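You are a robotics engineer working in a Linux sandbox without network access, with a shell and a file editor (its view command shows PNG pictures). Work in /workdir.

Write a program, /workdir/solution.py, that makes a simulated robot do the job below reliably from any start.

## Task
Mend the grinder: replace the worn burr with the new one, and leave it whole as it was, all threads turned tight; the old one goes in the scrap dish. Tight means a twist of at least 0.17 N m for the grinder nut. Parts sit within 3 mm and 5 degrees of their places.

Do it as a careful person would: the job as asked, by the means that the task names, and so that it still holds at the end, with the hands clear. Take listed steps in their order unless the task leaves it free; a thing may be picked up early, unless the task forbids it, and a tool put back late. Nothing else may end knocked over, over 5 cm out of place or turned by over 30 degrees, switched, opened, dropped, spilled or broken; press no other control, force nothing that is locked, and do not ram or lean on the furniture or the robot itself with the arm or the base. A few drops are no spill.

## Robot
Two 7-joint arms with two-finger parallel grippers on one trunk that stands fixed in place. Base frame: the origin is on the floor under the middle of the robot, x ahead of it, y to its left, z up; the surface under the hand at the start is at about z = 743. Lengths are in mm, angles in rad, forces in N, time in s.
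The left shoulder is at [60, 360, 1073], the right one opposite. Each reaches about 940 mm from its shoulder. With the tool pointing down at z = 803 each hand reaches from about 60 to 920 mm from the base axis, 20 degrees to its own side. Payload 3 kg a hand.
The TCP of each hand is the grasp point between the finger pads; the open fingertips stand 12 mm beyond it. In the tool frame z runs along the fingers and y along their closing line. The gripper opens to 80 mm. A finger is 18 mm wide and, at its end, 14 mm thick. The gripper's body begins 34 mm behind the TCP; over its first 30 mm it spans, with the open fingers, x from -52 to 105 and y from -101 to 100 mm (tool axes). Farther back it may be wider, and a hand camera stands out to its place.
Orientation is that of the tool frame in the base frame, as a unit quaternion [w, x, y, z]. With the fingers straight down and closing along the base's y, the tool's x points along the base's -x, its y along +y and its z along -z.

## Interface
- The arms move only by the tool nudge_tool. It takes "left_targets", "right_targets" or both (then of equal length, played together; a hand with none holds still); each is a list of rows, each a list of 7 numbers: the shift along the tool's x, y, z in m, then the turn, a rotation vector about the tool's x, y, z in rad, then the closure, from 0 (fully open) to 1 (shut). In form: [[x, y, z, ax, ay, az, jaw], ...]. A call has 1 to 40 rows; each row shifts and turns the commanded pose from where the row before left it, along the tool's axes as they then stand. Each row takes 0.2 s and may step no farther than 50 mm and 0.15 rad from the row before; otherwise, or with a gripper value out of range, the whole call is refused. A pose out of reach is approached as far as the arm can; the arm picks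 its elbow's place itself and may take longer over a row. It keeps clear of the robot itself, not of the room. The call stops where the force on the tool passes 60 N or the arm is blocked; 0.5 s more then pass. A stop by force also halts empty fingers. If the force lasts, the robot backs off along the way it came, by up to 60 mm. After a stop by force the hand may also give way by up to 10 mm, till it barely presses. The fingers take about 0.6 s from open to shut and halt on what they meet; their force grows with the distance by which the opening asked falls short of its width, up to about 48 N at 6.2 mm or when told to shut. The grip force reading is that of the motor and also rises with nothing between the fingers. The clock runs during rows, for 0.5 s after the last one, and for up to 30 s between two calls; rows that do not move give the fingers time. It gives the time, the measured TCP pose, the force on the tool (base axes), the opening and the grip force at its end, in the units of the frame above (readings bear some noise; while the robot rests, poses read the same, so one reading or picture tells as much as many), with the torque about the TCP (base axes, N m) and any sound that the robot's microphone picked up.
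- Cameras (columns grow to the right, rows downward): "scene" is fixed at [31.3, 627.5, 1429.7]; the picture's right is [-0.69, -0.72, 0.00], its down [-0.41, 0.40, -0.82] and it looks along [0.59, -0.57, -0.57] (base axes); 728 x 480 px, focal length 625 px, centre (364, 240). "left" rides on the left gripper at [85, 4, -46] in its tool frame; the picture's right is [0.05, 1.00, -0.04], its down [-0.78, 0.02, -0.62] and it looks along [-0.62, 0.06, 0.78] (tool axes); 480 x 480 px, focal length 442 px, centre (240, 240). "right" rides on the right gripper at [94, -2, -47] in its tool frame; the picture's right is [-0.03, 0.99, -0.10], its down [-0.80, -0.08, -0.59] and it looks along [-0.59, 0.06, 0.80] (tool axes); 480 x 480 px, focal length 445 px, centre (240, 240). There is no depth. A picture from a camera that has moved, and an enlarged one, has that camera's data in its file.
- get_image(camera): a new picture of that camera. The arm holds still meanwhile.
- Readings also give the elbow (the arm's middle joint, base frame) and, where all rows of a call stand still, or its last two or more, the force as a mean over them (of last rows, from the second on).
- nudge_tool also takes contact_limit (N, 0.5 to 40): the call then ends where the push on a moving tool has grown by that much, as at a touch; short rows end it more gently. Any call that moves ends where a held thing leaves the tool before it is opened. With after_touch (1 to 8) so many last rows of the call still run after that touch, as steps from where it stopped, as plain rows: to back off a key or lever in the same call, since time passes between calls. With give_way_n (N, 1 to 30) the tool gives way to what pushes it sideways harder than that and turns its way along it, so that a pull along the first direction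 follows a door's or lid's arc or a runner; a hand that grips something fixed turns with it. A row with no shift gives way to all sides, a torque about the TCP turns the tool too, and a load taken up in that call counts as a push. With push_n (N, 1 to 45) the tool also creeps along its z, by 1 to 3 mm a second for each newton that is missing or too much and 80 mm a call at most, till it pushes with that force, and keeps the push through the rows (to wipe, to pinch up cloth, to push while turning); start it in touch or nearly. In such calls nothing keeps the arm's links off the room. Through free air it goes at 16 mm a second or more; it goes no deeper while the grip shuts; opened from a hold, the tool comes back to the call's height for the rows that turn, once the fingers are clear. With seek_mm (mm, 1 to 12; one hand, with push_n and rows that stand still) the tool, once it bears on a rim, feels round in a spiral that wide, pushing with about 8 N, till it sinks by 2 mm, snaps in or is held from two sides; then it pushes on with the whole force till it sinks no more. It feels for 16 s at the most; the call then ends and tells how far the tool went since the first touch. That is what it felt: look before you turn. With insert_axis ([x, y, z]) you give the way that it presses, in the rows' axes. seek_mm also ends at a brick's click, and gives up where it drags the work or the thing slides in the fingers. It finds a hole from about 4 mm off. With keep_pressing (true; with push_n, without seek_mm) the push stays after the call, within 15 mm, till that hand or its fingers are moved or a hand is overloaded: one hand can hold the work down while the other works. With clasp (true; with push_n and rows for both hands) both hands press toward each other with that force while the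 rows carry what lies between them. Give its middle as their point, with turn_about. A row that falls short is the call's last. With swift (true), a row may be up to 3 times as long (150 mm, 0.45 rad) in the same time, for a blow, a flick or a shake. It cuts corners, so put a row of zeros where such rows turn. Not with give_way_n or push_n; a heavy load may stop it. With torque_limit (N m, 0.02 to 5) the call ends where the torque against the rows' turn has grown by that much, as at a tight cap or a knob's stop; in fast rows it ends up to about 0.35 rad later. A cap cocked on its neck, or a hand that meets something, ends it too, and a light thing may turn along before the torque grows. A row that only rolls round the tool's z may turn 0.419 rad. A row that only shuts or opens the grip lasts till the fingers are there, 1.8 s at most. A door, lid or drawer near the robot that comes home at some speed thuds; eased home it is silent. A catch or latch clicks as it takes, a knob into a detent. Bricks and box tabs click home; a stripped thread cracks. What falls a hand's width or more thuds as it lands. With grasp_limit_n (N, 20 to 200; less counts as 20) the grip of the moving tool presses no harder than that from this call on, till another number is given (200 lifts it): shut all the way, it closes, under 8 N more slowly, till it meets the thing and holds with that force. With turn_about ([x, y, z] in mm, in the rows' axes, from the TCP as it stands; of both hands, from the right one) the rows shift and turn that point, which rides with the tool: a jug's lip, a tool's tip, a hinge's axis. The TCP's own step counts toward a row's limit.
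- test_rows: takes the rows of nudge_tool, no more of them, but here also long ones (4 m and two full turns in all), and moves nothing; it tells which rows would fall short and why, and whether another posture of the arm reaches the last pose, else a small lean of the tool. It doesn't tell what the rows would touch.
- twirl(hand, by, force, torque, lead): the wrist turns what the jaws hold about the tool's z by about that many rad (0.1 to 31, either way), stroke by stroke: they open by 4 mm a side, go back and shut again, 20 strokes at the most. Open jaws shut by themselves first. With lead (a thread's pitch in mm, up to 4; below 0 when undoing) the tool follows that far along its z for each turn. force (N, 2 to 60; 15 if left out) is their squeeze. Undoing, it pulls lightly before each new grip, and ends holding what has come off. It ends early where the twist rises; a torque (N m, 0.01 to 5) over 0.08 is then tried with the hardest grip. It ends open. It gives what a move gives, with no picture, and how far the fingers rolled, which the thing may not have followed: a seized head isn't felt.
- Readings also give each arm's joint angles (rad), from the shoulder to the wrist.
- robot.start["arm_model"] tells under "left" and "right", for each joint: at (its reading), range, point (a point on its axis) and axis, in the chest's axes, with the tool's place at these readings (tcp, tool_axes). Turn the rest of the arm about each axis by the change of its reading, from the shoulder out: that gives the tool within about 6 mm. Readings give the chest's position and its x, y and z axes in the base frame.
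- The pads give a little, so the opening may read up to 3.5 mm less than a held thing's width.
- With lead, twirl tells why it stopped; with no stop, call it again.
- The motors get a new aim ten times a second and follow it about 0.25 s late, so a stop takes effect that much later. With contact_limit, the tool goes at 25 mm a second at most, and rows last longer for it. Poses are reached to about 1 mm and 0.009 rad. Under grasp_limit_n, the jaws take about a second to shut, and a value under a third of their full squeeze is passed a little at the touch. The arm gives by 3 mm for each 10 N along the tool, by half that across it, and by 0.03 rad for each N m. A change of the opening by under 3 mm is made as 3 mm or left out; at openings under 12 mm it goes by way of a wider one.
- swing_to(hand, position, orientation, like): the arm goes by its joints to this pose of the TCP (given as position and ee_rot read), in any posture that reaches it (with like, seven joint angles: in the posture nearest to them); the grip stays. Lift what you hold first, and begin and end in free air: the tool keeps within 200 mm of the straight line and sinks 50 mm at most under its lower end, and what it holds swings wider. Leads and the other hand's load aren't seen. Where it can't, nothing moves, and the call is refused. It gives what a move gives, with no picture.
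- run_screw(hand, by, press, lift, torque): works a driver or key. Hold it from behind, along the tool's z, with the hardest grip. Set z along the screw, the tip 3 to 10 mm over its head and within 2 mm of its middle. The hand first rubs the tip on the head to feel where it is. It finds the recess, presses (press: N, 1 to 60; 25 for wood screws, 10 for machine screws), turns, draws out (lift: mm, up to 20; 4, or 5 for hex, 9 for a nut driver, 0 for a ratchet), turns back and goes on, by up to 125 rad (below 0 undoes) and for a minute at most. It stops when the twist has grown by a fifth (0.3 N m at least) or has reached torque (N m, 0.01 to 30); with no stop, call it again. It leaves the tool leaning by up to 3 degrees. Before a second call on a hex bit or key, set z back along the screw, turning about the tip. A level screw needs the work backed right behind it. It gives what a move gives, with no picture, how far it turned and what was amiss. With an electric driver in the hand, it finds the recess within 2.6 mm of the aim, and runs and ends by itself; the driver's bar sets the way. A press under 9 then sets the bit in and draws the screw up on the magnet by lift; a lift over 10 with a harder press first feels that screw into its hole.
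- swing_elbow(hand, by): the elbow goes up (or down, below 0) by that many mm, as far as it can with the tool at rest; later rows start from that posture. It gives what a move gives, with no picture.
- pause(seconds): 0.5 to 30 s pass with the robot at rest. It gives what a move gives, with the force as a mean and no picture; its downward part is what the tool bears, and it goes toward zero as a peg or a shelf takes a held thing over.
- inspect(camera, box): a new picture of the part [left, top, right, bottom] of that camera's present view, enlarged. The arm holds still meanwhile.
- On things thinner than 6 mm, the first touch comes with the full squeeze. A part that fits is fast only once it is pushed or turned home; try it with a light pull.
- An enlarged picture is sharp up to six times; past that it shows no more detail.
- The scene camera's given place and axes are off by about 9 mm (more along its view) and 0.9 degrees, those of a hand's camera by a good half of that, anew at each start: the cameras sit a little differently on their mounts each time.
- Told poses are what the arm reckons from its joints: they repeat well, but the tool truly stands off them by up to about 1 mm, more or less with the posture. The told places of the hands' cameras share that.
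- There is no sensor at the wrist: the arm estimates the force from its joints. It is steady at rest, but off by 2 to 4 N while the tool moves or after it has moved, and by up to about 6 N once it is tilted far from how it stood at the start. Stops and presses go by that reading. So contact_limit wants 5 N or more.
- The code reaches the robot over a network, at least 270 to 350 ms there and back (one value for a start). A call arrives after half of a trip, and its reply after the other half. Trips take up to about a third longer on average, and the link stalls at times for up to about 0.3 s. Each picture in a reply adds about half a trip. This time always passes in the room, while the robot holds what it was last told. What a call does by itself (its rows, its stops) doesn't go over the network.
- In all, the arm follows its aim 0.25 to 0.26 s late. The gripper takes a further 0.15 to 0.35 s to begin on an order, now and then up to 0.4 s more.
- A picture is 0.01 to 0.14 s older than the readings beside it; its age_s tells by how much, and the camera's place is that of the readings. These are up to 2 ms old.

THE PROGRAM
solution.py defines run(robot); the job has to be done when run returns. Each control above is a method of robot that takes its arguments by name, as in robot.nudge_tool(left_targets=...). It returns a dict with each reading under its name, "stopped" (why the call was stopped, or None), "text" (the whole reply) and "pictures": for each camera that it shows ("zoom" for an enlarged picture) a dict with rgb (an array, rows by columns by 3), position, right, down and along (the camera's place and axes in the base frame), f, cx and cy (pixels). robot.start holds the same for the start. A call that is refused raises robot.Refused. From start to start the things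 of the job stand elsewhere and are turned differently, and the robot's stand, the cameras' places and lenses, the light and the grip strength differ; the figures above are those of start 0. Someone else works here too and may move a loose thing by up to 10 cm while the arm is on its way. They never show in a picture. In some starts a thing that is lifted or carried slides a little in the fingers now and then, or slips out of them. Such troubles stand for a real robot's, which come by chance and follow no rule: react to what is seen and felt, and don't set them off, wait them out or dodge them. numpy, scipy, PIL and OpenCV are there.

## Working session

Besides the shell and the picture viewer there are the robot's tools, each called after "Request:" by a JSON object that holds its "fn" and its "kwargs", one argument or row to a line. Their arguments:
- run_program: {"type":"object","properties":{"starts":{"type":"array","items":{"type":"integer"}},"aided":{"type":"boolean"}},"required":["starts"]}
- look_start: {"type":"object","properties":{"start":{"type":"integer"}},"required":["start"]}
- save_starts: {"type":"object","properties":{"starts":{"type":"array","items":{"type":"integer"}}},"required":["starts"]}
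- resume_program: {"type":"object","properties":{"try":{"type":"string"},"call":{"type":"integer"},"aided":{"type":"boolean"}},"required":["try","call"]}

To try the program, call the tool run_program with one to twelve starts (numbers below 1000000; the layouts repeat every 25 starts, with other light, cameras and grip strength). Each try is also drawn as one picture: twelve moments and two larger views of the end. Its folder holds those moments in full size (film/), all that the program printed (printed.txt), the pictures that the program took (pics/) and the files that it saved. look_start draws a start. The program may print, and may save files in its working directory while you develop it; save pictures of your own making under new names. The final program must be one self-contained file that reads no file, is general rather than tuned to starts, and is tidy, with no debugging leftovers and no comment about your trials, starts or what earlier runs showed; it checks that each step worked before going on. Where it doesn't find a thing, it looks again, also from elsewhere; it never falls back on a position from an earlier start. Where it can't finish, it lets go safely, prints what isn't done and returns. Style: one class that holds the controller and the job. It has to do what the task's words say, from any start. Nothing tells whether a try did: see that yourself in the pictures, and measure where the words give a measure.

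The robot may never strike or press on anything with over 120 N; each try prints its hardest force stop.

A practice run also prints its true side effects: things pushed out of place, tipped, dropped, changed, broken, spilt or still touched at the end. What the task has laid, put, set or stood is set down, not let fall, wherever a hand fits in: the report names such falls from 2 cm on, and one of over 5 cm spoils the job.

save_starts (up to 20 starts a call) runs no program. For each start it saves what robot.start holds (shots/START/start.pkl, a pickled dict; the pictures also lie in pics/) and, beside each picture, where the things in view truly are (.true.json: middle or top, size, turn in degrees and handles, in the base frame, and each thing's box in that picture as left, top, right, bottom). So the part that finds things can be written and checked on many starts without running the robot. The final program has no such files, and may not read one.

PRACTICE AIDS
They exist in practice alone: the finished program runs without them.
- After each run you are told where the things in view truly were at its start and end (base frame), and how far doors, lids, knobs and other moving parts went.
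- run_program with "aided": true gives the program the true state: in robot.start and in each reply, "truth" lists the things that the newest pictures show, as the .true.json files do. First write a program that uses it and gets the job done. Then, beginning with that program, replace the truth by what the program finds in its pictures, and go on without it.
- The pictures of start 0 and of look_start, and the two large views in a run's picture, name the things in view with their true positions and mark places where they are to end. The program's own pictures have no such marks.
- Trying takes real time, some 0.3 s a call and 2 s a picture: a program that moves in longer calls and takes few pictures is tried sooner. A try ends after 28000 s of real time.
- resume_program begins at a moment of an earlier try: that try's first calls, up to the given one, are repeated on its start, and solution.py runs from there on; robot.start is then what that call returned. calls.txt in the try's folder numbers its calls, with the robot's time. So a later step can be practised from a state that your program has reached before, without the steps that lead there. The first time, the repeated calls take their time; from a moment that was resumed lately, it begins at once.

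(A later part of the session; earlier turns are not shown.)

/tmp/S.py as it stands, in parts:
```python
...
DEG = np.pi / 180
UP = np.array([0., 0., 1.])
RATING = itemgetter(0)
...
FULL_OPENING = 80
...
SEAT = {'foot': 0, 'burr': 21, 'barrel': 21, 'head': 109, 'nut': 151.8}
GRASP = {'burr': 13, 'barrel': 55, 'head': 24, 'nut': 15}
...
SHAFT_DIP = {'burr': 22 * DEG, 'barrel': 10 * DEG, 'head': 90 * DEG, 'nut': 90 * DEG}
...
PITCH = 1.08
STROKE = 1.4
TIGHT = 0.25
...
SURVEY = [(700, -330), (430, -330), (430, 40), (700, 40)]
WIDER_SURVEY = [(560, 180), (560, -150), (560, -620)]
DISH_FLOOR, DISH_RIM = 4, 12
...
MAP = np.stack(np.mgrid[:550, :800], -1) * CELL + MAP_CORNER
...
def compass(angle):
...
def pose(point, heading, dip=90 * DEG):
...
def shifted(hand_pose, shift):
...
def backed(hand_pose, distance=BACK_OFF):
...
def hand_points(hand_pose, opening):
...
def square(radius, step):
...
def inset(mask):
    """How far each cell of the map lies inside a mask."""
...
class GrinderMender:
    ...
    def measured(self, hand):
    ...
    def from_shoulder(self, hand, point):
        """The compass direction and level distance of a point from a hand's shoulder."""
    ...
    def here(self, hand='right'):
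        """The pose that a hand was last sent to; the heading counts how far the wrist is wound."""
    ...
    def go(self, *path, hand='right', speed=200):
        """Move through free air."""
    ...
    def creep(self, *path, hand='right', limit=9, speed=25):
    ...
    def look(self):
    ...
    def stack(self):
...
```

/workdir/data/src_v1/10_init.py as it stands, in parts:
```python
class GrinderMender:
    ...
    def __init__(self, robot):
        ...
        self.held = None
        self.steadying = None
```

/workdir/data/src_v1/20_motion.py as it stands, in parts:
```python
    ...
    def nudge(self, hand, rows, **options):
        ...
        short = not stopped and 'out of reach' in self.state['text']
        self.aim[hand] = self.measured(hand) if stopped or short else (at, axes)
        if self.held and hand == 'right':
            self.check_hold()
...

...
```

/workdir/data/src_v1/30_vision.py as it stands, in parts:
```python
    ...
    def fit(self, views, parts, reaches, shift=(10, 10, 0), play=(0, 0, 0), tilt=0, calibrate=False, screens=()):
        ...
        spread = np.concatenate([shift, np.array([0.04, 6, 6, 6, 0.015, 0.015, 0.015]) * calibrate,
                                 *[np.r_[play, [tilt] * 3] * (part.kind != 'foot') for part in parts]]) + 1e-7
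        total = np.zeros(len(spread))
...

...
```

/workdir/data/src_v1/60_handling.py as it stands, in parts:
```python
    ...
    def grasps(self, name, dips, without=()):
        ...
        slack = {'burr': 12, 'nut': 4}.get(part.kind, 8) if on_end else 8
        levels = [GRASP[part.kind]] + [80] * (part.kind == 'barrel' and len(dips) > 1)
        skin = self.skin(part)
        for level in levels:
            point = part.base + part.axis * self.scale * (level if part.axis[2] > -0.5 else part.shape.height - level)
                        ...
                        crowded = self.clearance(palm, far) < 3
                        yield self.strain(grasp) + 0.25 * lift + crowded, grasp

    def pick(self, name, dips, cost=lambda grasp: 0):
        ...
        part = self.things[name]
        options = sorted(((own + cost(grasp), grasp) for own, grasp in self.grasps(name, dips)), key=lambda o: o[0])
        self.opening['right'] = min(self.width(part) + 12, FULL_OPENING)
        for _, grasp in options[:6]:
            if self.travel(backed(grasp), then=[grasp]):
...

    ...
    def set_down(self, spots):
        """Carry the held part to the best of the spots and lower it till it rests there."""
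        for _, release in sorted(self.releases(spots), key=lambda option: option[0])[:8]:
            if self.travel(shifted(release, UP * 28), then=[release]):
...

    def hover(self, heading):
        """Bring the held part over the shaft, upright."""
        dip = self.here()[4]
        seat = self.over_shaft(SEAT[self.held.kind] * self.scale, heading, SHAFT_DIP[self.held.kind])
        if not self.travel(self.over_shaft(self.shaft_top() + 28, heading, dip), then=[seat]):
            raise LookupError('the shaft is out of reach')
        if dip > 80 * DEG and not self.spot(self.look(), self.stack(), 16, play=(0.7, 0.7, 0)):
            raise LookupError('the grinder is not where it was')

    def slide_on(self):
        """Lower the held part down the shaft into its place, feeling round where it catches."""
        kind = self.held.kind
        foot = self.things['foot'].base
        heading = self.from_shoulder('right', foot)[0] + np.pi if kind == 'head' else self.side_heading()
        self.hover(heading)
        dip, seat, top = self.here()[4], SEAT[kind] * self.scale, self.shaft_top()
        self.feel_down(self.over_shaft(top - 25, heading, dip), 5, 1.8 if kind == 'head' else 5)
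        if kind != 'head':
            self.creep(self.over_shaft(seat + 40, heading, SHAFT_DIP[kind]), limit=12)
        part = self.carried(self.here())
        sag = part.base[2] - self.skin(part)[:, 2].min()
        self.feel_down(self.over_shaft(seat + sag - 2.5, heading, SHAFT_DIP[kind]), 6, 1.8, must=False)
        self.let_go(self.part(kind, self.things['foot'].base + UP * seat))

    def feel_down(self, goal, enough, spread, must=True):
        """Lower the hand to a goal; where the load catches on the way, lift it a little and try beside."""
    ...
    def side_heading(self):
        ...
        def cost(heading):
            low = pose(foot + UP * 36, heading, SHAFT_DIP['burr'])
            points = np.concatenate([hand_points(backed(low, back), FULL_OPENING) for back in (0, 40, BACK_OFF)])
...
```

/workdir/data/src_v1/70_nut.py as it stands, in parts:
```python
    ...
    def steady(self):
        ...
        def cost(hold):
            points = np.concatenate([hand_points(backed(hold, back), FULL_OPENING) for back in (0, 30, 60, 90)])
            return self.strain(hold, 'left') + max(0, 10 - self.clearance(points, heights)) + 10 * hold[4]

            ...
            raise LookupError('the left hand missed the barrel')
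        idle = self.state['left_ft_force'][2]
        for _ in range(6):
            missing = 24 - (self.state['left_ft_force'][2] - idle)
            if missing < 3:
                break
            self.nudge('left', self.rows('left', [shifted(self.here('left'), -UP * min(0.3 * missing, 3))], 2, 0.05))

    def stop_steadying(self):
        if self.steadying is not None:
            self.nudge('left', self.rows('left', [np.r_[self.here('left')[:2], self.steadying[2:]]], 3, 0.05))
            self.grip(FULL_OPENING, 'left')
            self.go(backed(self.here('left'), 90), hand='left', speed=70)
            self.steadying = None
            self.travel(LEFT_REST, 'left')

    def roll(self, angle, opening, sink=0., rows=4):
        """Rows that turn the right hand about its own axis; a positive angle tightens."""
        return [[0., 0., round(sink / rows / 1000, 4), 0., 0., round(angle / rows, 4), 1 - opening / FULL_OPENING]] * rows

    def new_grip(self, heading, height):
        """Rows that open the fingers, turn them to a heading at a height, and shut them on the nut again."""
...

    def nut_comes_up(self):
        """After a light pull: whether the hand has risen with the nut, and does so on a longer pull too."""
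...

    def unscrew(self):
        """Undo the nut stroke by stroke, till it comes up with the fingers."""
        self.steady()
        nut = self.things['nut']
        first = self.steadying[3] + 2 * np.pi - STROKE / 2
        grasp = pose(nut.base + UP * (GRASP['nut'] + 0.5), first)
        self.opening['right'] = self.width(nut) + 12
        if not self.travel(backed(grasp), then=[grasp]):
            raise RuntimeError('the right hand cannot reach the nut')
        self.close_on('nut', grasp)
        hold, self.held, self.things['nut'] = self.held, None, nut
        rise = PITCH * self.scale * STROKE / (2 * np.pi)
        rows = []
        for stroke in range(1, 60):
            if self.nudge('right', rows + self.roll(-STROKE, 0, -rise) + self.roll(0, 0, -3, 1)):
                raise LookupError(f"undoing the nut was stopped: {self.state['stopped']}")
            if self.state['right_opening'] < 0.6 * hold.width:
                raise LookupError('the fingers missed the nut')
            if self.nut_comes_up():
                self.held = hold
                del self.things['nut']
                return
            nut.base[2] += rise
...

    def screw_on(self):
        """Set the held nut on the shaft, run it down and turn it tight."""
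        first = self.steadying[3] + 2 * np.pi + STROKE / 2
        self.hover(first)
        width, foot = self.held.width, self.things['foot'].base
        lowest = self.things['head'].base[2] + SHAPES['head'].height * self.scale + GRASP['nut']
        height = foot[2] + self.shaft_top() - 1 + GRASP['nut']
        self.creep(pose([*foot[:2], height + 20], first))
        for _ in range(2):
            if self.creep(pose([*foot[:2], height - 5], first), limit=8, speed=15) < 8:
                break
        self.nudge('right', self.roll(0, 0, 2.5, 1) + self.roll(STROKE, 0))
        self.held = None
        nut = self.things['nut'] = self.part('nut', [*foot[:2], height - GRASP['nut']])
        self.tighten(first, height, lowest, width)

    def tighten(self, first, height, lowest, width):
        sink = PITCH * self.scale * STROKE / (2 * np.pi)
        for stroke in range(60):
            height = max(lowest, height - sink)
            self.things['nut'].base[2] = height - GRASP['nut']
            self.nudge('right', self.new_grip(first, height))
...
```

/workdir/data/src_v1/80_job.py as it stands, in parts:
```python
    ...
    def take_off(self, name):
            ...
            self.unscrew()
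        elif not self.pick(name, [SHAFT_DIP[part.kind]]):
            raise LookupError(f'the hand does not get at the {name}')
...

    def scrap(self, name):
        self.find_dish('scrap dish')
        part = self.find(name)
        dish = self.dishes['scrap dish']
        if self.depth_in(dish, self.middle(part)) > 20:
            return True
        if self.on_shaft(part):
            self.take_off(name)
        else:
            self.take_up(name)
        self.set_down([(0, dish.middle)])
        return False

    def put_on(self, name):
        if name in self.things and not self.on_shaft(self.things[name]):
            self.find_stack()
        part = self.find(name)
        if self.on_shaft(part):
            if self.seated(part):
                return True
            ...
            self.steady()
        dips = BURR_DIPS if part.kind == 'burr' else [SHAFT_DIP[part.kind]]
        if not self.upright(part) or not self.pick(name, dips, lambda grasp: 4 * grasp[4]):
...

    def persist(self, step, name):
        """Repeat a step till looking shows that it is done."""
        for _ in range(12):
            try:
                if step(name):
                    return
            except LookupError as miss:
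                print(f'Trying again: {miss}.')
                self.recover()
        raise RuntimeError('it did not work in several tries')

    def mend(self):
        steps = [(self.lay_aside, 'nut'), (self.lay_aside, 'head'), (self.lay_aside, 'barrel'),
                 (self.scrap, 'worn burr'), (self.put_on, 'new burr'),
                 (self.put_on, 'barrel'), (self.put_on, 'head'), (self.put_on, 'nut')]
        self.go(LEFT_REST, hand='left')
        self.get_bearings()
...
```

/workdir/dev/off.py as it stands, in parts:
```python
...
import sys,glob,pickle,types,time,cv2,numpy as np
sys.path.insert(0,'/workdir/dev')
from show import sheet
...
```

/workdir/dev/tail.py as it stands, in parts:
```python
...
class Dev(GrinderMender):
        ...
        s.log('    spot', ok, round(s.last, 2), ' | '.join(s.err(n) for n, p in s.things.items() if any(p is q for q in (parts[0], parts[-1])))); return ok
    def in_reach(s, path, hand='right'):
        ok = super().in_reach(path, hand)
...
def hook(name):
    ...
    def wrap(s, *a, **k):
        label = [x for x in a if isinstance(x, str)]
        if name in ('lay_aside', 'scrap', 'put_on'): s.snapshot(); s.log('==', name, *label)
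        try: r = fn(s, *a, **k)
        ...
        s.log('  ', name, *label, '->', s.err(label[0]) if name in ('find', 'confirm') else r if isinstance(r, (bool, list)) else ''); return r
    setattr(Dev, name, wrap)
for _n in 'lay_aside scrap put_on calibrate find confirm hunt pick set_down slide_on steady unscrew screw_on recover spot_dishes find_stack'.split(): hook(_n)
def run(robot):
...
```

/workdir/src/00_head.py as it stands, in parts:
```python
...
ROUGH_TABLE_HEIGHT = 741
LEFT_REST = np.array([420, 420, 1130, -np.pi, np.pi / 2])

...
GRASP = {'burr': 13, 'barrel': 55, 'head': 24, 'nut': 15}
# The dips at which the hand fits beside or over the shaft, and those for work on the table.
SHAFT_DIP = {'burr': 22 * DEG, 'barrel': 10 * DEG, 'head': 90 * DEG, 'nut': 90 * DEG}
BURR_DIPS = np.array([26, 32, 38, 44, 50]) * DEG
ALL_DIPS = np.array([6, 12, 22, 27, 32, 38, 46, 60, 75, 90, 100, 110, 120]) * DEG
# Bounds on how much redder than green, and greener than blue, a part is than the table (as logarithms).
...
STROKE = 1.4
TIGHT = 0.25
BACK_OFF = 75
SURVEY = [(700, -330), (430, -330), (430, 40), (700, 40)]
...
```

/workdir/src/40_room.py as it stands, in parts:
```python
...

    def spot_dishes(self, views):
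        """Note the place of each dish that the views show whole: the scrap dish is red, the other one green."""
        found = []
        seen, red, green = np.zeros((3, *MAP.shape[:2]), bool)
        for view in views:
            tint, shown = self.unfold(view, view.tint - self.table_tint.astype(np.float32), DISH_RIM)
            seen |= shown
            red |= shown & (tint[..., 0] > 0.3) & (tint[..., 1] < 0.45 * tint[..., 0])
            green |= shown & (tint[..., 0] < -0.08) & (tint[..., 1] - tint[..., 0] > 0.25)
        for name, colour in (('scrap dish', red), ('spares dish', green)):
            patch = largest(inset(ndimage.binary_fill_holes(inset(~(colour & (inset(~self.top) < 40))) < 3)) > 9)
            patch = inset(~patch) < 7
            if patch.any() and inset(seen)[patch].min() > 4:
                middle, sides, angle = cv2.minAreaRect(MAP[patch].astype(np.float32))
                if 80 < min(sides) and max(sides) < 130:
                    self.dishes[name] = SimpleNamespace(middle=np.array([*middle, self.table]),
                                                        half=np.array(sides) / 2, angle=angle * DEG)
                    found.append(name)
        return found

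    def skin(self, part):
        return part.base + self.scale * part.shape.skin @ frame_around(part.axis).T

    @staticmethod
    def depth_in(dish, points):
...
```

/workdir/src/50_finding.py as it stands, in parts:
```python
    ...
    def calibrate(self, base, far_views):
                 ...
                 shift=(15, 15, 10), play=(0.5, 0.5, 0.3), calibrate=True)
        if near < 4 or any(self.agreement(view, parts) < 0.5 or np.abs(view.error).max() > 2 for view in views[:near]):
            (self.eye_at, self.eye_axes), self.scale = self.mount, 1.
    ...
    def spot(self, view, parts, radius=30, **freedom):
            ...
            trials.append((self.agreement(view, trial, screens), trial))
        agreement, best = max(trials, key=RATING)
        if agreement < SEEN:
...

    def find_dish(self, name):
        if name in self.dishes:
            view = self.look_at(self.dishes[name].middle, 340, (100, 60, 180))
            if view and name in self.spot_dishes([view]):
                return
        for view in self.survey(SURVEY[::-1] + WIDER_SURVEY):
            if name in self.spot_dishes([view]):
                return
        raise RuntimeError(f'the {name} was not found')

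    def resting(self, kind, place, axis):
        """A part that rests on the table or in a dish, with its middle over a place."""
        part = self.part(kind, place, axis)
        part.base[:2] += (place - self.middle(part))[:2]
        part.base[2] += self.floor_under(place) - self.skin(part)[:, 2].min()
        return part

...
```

View /tmp/m.png

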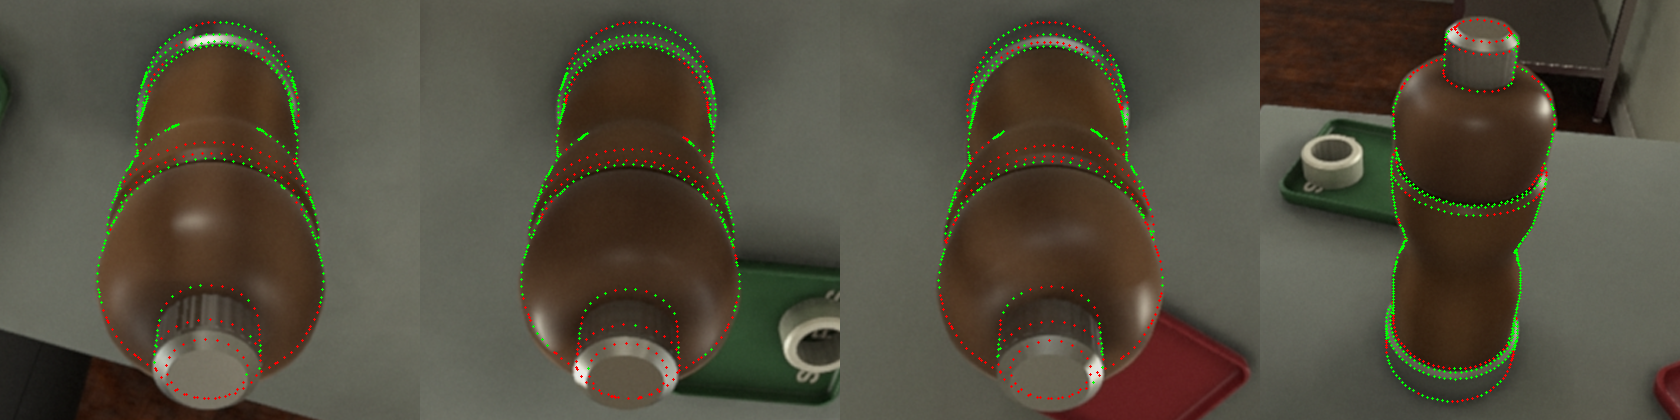

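```bash
cd /workdir; cat > /tmp/e.py <<'E'
import sys; sys.path.insert(0,'/workdir/dev')
from sub import *
sub('00',"""SHAFT_DIP = {'burr': 22 * DEG, 'barrel': 10 * DEG, 'head': 90 * DEG, 'nut': 90 * DEG}""",
"""SHAFT_DIPS = {'burr': [22 * DEG], 'barrel': [10 * DEG, 22 * DEG, 34 * DEG], 'head': [90 * DEG], 'nut': [90 * DEG]}""")
sub('00',"[6, 12, 22, 27,","[6, 12, 17, 22, 27,")
sub('00',"# The dips at which","# How loosely each part sits in the grinder along the three axes, compared with the others.\nPLAY = {'foot': (0, 0, 0), 'burr': (1, 1, 1), 'barrel': (1, 1, 1), 'head': (1, 1, 1), 'nut': (1, 1, 4)}\n# The dips at which")
sub('00',"TIGHT = 0.25\n","# Twists on the nut in N m: the least that counts as tight, the one aimed at, and its growth per radian.\nTIGHT, FULL_TWIST, TWIST_RATE = 0.22, 0.36, 0.27\n")
sub('00',"LEFT_REST = np.array([420, 420, 1130, -np.pi, np.pi / 2])","REST = {'left': np.array([420, 420, 1130, -np.pi, np.pi / 2]), 'right': np.array([480, -360, 1130, np.pi, np.pi / 2])}")
sub('30',"*[np.r_[play, [tilt] * 3] * (part.kind != 'foot') for part in parts]","*[np.r_[np.multiply(play, PLAY[part.kind]), [tilt] * 3] for part in parts]")
sub('10',"        self.steadying = None\n","        self.steadying = None\n        self.scrapped = self.tight = False\n")
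sub('20',"""        self.aim[hand] = self.measured(hand) if stopped or short else (at, axes)
""","""        self.aim[hand] = (at, axes)
        if stopped or short:
            self.aim = {each: self.measured(each) for each in self.aim}
""")
sub('50',"self.agreement(view, parts) < 0.5 or","self.agreement(view, parts) < 0.4 or")
method('spot_dishes','''
    def spot_dishes(self, views):
        """Note the dishes in the views: the scrap dish is red, the other one green. Names those that show whole."""
        whole = []
        seen, red, green = np.zeros((3, *MAP.shape[:2]), bool)
        for view in views:
            tint, shown = self.unfold(view, view.tint - self.table_tint.astype(np.float32), DISH_RIM)
            seen |= shown
            red |= shown & (tint[..., 0] > 0.3) & (tint[..., 1] < 0.45 * tint[..., 0])
            green |= shown & (tint[..., 0] < -0.08) & (tint[..., 1] - tint[..., 0] > 0.25)
        for name, colour in (('scrap dish', red), ('spares dish', green)):
            depth = inset(ndimage.binary_fill_holes(inset(~(colour & (inset(~self.top) < 12))) < 3))
            if depth.max() < 18:
                continue
            patches = ndimage.label(depth > 9)[0]
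            patch = inset(patches != patches.flat[depth.argmax()]) < 7
            middle, sides, angle = cv2.minAreaRect(MAP[patch].astype(np.float32))
            if inset(seen)[patch].min() > 4 and 80 < min(sides) and max(sides) < 125:
                whole.append(name)
            if name in whole or name not in self.dishes:
                self.dishes[name] = SimpleNamespace(middle=np.array([*middle, self.table]),
                                                    half=np.array(sides) / 2, angle=angle * DEG)
        return whole
''')
method('find_dish','''
    def find_dish(self, name):
        """Look closely where a dish was last seen, and then all over the table."""
        views = self.survey(SURVEY[::-1] + WIDER_SURVEY)
        while True:
            for turns in ((100, 60), (180, 140)):
                if name in self.dishes:
                    view = self.look_at(self.dishes.pop(name).middle, 340, turns)
                    if view and name in self.spot_dishes([view]):
                        return self.dishes[name]
            view = next(views, None)
            if not view:
                raise RuntimeError(f'the {name} was not found')
            if name in self.spot_dishes([view]):
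                return self.dishes[name]
''')
sub('60',"levels = [GRASP[part.kind]] + [80] * (part.kind == 'barrel' and len(dips) > 1)\n        skin = self.skin(part)\n        for level in levels:","for level, extra in [(GRASP[part.kind], 0)] + [(80, 1)] * (part.kind == 'barrel'):")
sub('60',"0.25 * lift + crowded, grasp","0.25 * lift + crowded + extra, grasp")
sub('60',"key=lambda o: o[0]","key=RATING"); sub('60',"key=lambda option: option[0]","key=RATING")
sub('60',"for _, grasp in options[:6]:","for _, grasp in options[:12]:")
method('hover','''
    def hover(self, heading):
        """Bring the held part over the shaft, upright. Gives the dip at which the hand can go down from there."""
        dip = self.here()[4]
        low_dip = min(dip, SHAFT_DIPS[self.held.kind][-1])
        seat = self.over_shaft(SEAT[self.held.kind] * self.scale, heading, low_dip)
        if not self.travel(self.over_shaft(self.shaft_top() + 28, heading, dip), then=[seat]):
            raise LookupError('the shaft is out of reach')
        if dip > 80 * DEG and not self.spot(self.look(), self.stack(), 16, play=(0.7, 0.7, 0)):
            raise LookupError('the grinder is not where it was')
        return low_dip
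''')
method('slide_on','''
    def slide_on(self):
        """Lower the held part down the shaft into its place, feeling round where it catches."""
        kind, foot = self.held.kind, self.things['foot']
        heading = self.from_shoulder('right', foot.base)[0] + np.pi if kind == 'head' else self.side_heading()
        dip, seat = self.hover(heading), SEAT[kind] * self.scale
        threaded = self.over_shaft(self.shaft_top() - 25, heading, self.here()[4])
        if not self.feel_down(threaded, 1.8 if kind == 'head' else 5):
            raise LookupError(f'the {self.held.name} does not go onto the shaft')
        if kind != 'head':
            self.creep(self.over_shaft(seat + 40, heading, dip), limit=12)
        part = self.carried(self.here())
        sag = part.base[2] - self.skin(part)[:, 2].min()
        self.feel_down(self.over_shaft(seat + sag - 2.5, heading, dip), 1.8)
        self.let_go(self.part(kind, foot.base + UP * seat))
''')
method('feel_down','''
    def feel_down(self, goal, spread):
        """Lower the hand; where its load catches, lift it a little and try beside. Tells whether it got down."""
        if self.creep(goal, limit=8) < 6:
            return True
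        for offset in [0 * UP, *spread * compass(goal[3] + np.array([0, 180, 90, 270]) * DEG), 0 * UP]:
            above, aim = shifted(self.here(), UP * 3), shifted(goal, offset)
            self.go(above, np.r_[aim[:2], above[2], aim[3:]], speed=25)
            if self.creep(aim, limit=8) < 6:
                return True
        return False
''')
s=open('/workdir/src/60_handling.py').read().replace("SHAFT_DIP['burr']","SHAFT_DIPS['burr'][0]"); open('/workdir/src/60_handling.py','w').write(s)
sub('70',"""            points = np.concatenate([hand_points(backed(hold, back), FULL_OPENING) for back in (0, 30, 60, 90)])
            return self.strain(hold, 'left') + max(0, 10 - self.clearance(points, heights)) + 10 * hold[4]""",
"""            points = np.concatenate([hand_points(backed(hold, back), FULL_OPENING) for back in (0, 30, 60, 90)])
            return self.strain(hold, 'left') + max(0, 13 - self.clearance(points, heights)) + 10 * hold[4]""")
sub('70',"""        idle = self.state['left_ft_force'][2]
        for _ in range(6):
            missing = 24 - (self.state['left_ft_force'][2] - idle)
            if missing < 3:
                break
            self.nudge('left', self.rows('left', [shifted(self.here('left'), -UP * min(0.3 * missing, 3))], 2, 0.05))
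""","""        down = (-UP @ self.aim['left'][1]).round(3).tolist()
        self.nudge('left', [[0.] * 6 + [1.]] * 10, push_n=24, insert_axis=down, keep_pressing=True)
""")
method('stop_steadying','''
    def stop_steadying(self):
        """The fingers open while they still press down, so that they cannot drag the grinder along."""
        if self.steadying is not None:
            self.grip(self.state['left_opening'] + 8, 'left')
            self.aim['left'] = self.measured('left')
            self.grip(FULL_OPENING, 'left')
            self.go(shifted(backed(self.here('left'), 90), UP * 15), hand='left', speed=70)
            self.steadying = None
            self.travel(REST['left'], 'left')
''')
method('new_grip','''
    def new_grip(self, heading):
        """Rows that open the fingers, turn them to a heading, and shut them on the nut again."""
        nut, start = self.things['nut'], self.here()
        loose = self.width(nut) + 10
        return (self.roll(0, loose, rows=1) * bool(self.opening['right'] < loose - 1)
                + self.roll(start[3] - heading, loose, start[2] - nut.base[2] - GRASP['nut']) + self.roll(0, 0, rows=1))

    def work_nut(self, rows):
        if self.nudge('right', rows):
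            raise LookupError(f"turning the nut was stopped: {self.state['stopped']}")
        if self.state['right_opening'] < 0.6 * self.width(self.things['nut']):
            raise LookupError('the fingers missed the nut')
''')
method('nut_comes_up','''
    def nut_comes_up(self, hold):
        """After a light pull: whether the nut has risen with the hand, and follows a longer pull too."""
        if self.aim['right'][0][2] - self.measured('right')[0][2] < 1.5:
            self.work_nut(self.roll(0, 0, -4, 2))
            if self.aim['right'][0][2] - self.measured('right')[0][2] < 2:
                self.held = hold
                del self.things['nut']
        return self.held is not None
''')
method('unscrew','''
    def unscrew(self):
        """Undo the nut stroke by stroke, till it comes up with the fingers."""
        self.steady()
        nut = self.things['nut']
        first = self.steadying[3] + 2 * np.pi - STROKE / 2
        grasp = pose(nut.base + UP * GRASP['nut'], first)
        self.opening['right'] = self.width(nut) + 12
        if not self.travel(backed(grasp), then=[grasp]):
            raise LookupError('the right hand cannot reach the nut')
        self.close_on('nut', grasp)
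        hold, self.held, self.things['nut'], self.tight = self.held, None, nut, False
        rise = PITCH * self.scale * STROKE / (2 * np.pi)
        rows = []
        for _ in range(60):
            self.work_nut(rows + self.roll(-STROKE, 0, -rise) + self.roll(0, 0, -3, 1))
            if self.nut_comes_up(hold):
                return
            nut.base[2] = min(nut.base[2] + rise, self.table + self.shaft_top())
            rows = self.new_grip(first)
        raise LookupError('the nut does not come off')
''')
method('screw_on','''
    def screw_on(self):
        """Set the held nut on the shaft and turn it under a light push, till it has caught the thread."""
        first = self.steadying[3] + 2 * np.pi + STROKE / 2
        dip = self.hover(first)
        self.creep(self.over_shaft(self.shaft_top() + 18, first, dip))
        if not self.feel_down(self.over_shaft(self.shaft_top() - 4, first, dip), 1):
            raise LookupError('the nut does not go onto the shaft')
        hold, self.held = self.held, None
        self.things['nut'] = self.part('nut', self.things['foot'].base + UP * (self.shaft_top() - 1.5))
        stroke = self.roll(0, 0, 2.5, 1) + self.roll(STROKE, 0)
        self.work_nut(stroke)
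        for _ in range(3):
            for _ in range(4):
                self.work_nut(self.new_grip(first) + stroke)
            self.work_nut(self.new_grip(first) + self.roll(0, 0, -3, 1))
            if self.aim['right'][0][2] - self.measured('right')[0][2] > 1.5:
                return self.tighten(first)
        self.nut_comes_up(hold)
        raise LookupError('the nut has not caught the thread')
''')
method('tighten','''
    def tighten(self, first):
        """Run the nut down and turn it tight. The twist is what the torque falls by as the fingers open."""
        nut, head = self.things['nut'], self.things['head']
        lowest = head.base[2] + head.shape.height * self.scale
        twists = [0.]
        while not self.tight:
            if len(twists) > 60:
                raise LookupError('the nut does not get tight')
            stroke = np.clip((FULL_TWIST - twists[-1]) / TWIST_RATE, 0.15, STROKE)
            sink = PITCH * self.scale * stroke / (2 * np.pi)
            self.work_nut(self.new_grip(first) + self.roll(stroke, 0, sink))
            nut.base[2] = max(lowest, nut.base[2] - sink)
            loaded = self.state['right_ft_torque'][2]
            self.grip(self.width(nut) + 10)
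            twists.append(self.state['right_ft_torque'][2] - loaded)
            self.tight = min(twists[-3:]) >= TIGHT
        self.go(backed(self.here()), speed=70)
''')
sub('70',"round(sink / rows / 1000, 4), 0., 0., round(angle / rows, 4), 1 - opening / FULL_OPENING]] * rows","round(sink / rows / 1000, 4), 0., 0., round(angle / rows, 4), 1 - opening / FULL_OPENING]] * rows")
sub('80',"self.pick(name, [SHAFT_DIP[part.kind]])","self.pick(name, SHAFT_DIPS[part.kind], lambda grasp: 4 * grasp[4])")
method('scrap','''
    def scrap(self, name):
        dish = self.find_dish('scrap dish')
        part = self.find(name)
        dish = self.dishes['scrap dish']
        if self.scrapped and self.depth_in(dish, self.middle(part)) > 20:
            return True
        self.scrapped = False
        if self.on_shaft(part):
            self.take_off(name)
        else:
            self.take_up(name)
        self.set_down([(0, dish.middle)])
        self.scrapped = True
        return False
'''.replace("        dish = self.find_dish","        self.find_dish"))
sub('80',"            if self.seated(part):","            if self.seated(part) and (name != 'nut' or self.tight):")
sub('80',"else [SHAFT_DIP[part.kind]]","else SHAFT_DIPS[part.kind]")
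method('persist','''
    def persist(self, step, name):
        """Repeat a step till looking shows that it is done."""
        missed = False
        for _ in range(14):
            try:
                if missed:
                    self.recover()
                missed = False
                if step(name):
                    return
            except (LookupError, self.robot.Refused) as miss:
                print(f'Trying again: {miss}.')
                missed = True
        raise RuntimeError('it did not work in several tries')
''')
method('mend','''
    def prepare(self, name):
        """Find everything, the spare part too, before anything is taken apart."""
        self.go(REST['left'], hand='left')
        self.get_bearings()
        self.find_dish('scrap dish')
        self.lost[name] = self.find_dish('spares dish').middle
        self.hunt(name)
        return True

    def withdraw(self):
        """Let go of whatever is held, and take both hands clear of the work."""
        for _ in range(4):
            try:
                self.recover()
                self.travel(REST['right'])
                return
            except (LookupError, self.robot.Refused) as miss:
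                print(f'While drawing back: {miss}.')

    def mend(self):
        steps = [(self.prepare, 'new burr'), (self.lay_aside, 'nut'), (self.lay_aside, 'head'),
                 (self.lay_aside, 'barrel'), (self.scrap, 'worn burr'), (self.put_on, 'new burr'),
                 (self.put_on, 'barrel'), (self.put_on, 'head'), (self.put_on, 'nut'), (self.scrap, 'worn burr')]
        try:
            while steps:
                self.persist(*steps[0])
                del steps[0]
        except RuntimeError as trouble:
            left = ', '.join(f"{step.__name__.replace('_', ' ')} the {name}" for step, name in steps)
            print(f'Giving up: {trouble}. Not done: {left}.')
        self.withdraw()
''')
T='/workdir/dev/tail.py'
sub(T,"if name in ('lay_aside', 'scrap', 'put_on')","if name in ('prepare', 'lay_aside', 'scrap', 'put_on')")
sub(T,"    setattr(Dev, name, wrap)","    wrap.__name__ = name; setattr(Dev, name, wrap)")
sub(T,"'lay_aside scrap put_on calibrate","'prepare lay_aside scrap put_on tighten calibrate")
sub(T,"    def in_reach(s,","""    def grip(s, *a, **k):
        before = s.state['right_ft_torque'][2]; r = super().grip(*a, **k)
        if traceback.extract_stack()[-2].name == 'tighten':
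            T = s.robot.T; s.log('    twist', round(s.state['right_ft_torque'][2] - before, 2), 'left', s.state['left_ft_force'][2], *[T[n]['yaw'] for n in ('grinder nut', 'grinder foot') if n in T])
        return r
    def in_reach(s,""")
E
python /tmp/e.py; grep -n "LEFT_REST\|SHAFT_DIP\[" src/* ; sed -i "s/LEFT_REST/REST['left']/" dev/x_*.py; python dev/cal.py data/r025/{3,9,10}; python - <<'E'
import sys; sys.path.insert(0,'/workdir/dev')
from off import *
TR={1:(523,45,688,22),2:(396,-28,593,-24),3:(484,18,695,-181),4:(439,5,686,59),5:(417,159,581,90),7:(346,26,515,201),8:(357,114,535,123),9:(570,35,773,24),10:(424,132,558,223),11:(412,-21,552,15),12:(347,82,521,143)}
for s,t in TR.items():
    m,V=restore(f'data/r025/{s}',999); ks=list(pictures(f'data/r025/{s}')); out=[]
    for group in [ks[:4]]+[[k] for k in ks[4:]]:
        m.dishes={}
        for n in m.spot_dishes([V(k) for k in group]):
            d=m.dishes[n]; e=d.middle[:2]-(t[:2] if n[1]=='p' else t[2:]); out.append(f"{n[:2]}{group[0]}:{np.linalg.norm(e):.0f}/{2*d.half.min():.0f}x{2*d.half.max():.0f}")
    print(s,*out)
E
```

```text
/r025/3 0.43/0.00 True ag [0.55 0.59 0.57 0.51 0.55] err [0.1 0.3 0.1 0.3 0.3 0.1 0.2] eye [-9.3 -0.2  3.3] sc 1.014 z 747.6 [ 0.  -0.1 -3.3]
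/r025/9 0.46/0.00 True ag [0.6  0.53 0.58 0.61 0.56] err [0.1 0.1 0.1 0.1 0.  0.1] eye [ 0.7  2.6 -3. ] sc 0.971 z 734.9 [ 0.  -0.1  0.5]
r025/10 0.55/0.18 True ag [0.61 0.76 0.68 0.77 0.64] err [0.1 0.3 0.1 0.1 0.3 0.1 0.1] eye [1.3 0.6 5.1] sc 0.975 z 746.2 [-0. -0.  2.]
1 sc4:1/102x110 sp4:1/101x107 sc16:3/104x112 sp16:3/102x107 sp22:1/95x104 sc32:1/101x109 sp32:1/100x106 sp35:1/99x107 sp38:2/100x105
2 sc4:2/98x107 sp4:3/100x106 sc16:4/101x104 sc22:10/82x100 sc31:2/98x105 sp34:1/97x104 sc43:1/97x107 sp46:2/97x105
3 sc4:3/103x112 sp4:1/100x107 sc16:4/101x111 sp22:7/93x103 sc34:1/101x108 sp34:2/101x106 sc40:1/101x108 sp46:1/99x106 sc52:4/101x112 sp52:3/102x105 sp58:4/98x103 sp68:1/100x106 sp71:1/99x108 sp74:1/100x105
4 sc4:3/101x111 sp4:0/101x107 sc16:5/99x115 sc22:4/101x111 sc28:5/97x103 sc31:2/100x111 sc34:5/100x114 sp37:1/100x107 sp40:2/99x107 sp43:2/100x105
5 sc4:1/101x106 sp4:2/101x103 sc16:4/99x109 sp16:4/101x104 sc25:4/102x107 sc32:2/101x106 sp32:2/100x102 sp35:1/99x103 sp38:1/100x103
7 sc4:3/104x107 sp4:1/101x103 sc28:8/93x110 sc29:8/93x110 sp32:1/100x103 sp38:1/100x102
8 sc4:2/101x106 sp4:7/93x98 sc16:6/104x108 sp16:5/95x102 sp22:5/103x105 sc28:7/105x108 sc31:2/101x106 sc34:5/103x108 sp34:4/101x102 sp37:3/96x98 sp40:3/97x107
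9 sc4:3/101x112 sp4:2/95x108 sc16:5/95x113 sp16:4/94x108 sc22:4/96x110 sp22:4/97x107 sc28:5/101x112 sp28:6/101x106 sc29:5/101x112 sp29:7/103x107 sc32:4/95x111 sp32:2/94x107 sp35:2/94x106 sp38:2/93x106
10 sp4:3/96x107 sc16:6/97x111 sp16:4/95x108 sc22:7/101x107 sc28:8/101x105 sp34:2/94x107 sc43:2/94x108 sp43:2/94x106 sc46:5/97x111 sp46:4/96x107 sc49:2/95x109 sp49:1/94x107 sp52:2/93x108 sp55:2/93x105
11 sc4:1/98x106 sp4:7/93x100 sc16:3/100x106 sp28:10/96x101 sp29:7/102x104 sc32:1/98x105 sp32:0/97x103 sp35:2/94x106 sp38:2/96x102
12 sc4:1/102x105 sp4:1/99x103 sc16:2/102x107 sp32:1/99x102 sp35:1/98x104 sp38:1/99x101
```

```bash
cd /workdir; cat > /tmp/c2.py <<'E'
import sys,copy; sys.path.insert(0,'/workdir/dev')
from off import *
for run in sys.argv[1:]:
    m0,V=restore(run,999); base=m0.things['foot'].base if 'r025' in run else restore(run,50)[0].things['foot'].base
    m,V=restore(run,0); ks=list(pictures(run)); near=[V(k) for k in ks[4:9]]; out=[]
    for off in [(0,0,0),(-7,0,0),(7,0,0),(0,0,7),(0,0,-7),'top']:
        m.eye_at,m.eye_axes=m.mount; m.scale=1.
        if off!='top': m.eye_at=m.eye_at+off
        P=m.whole_grinder(np.r_[base[:2],741])
        for v in near: v.error=np.zeros(3); v.error=m.sweep(v,P if off!='top' else P[2:],S.square(30,2))[1]
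        if off=='top':
            m.fit(near,P[2:],[12,10,8,6,4],shift=(15,15,10),calibrate=True)
            P=m.whole_grinder(P[2].base-S.UP*109*m.scale)
        m.fit(near,P,[16,14,12,10,8,6,5,4,3,3,2,2,2],shift=(15,15,10),play=(.5,.5,.3),calibrate=True)
        out.append(f"{np.mean([m.agreement(v,P) for v in near]):.2f} {(m.eye_at-m.mount[0])[[0,2]].round(1)}")
    print(run[-7:],*out,sep=' | ')
E
python /tmp/c2.py data/r025/{3,9,5} & python /tmp/c2.py data/r025/{7,8,10} > /tmp/a.txt; wait; cat /tmp/a.txt
```

```text
/r025/3 | 0.49 [-9.2 -3.2] | 0.57 [-9.   2.8] | 0.61 [-7.5  3.8] | 0.71 [-8.  5.] | 0.49 [-9.  -3.8] | 0.70 [-7.7  4.4]
/r025/9 | 0.58 [ 0.9 -3.1] | 0.58 [ 0.4 -2.3] | 0.58 [ 1.3 -3.8] | 0.58 [ 0.2 -1.6] | 0.58 [ 1.6 -4.4] | 0.57 [ 0.3 -1.8]
/r025/5 | 0.65 [-2.9 -1.8] | 0.65 [-3.3 -1.3] | 0.63 [-2.5 -2.3] | 0.65 [-3.4 -0.9] | 0.63 [-2.4 -2.6] | 0.65 [-3.3 -1.2]
/r025/7 | 0.75 [-4.2  2.5] | 0.75 [-4.4  2.7] | 0.75 [-4.   2.2] | 0.75 [-4.5  2.9] | 0.75 [-3.9  2.1] | 0.75 [-4.3  2.6]
/r025/8 | 0.78 [-7.1  4.9] | 0.78 [-7.3  5.2] | 0.78 [-6.9  4.6] | 0.78 [-7.4  5.4] | 0.78 [-6.9  4.4] | 0.78 [-7.4  5.3]
r025/10 | 0.69 [1.7 4.5] | 0.69 [1.5 4.8] | 0.69 [1.9 4.3] | 0.69 [1.5 4.9] | 0.69 [2.  4.1] | 0.69 [1.6 4.7]
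```

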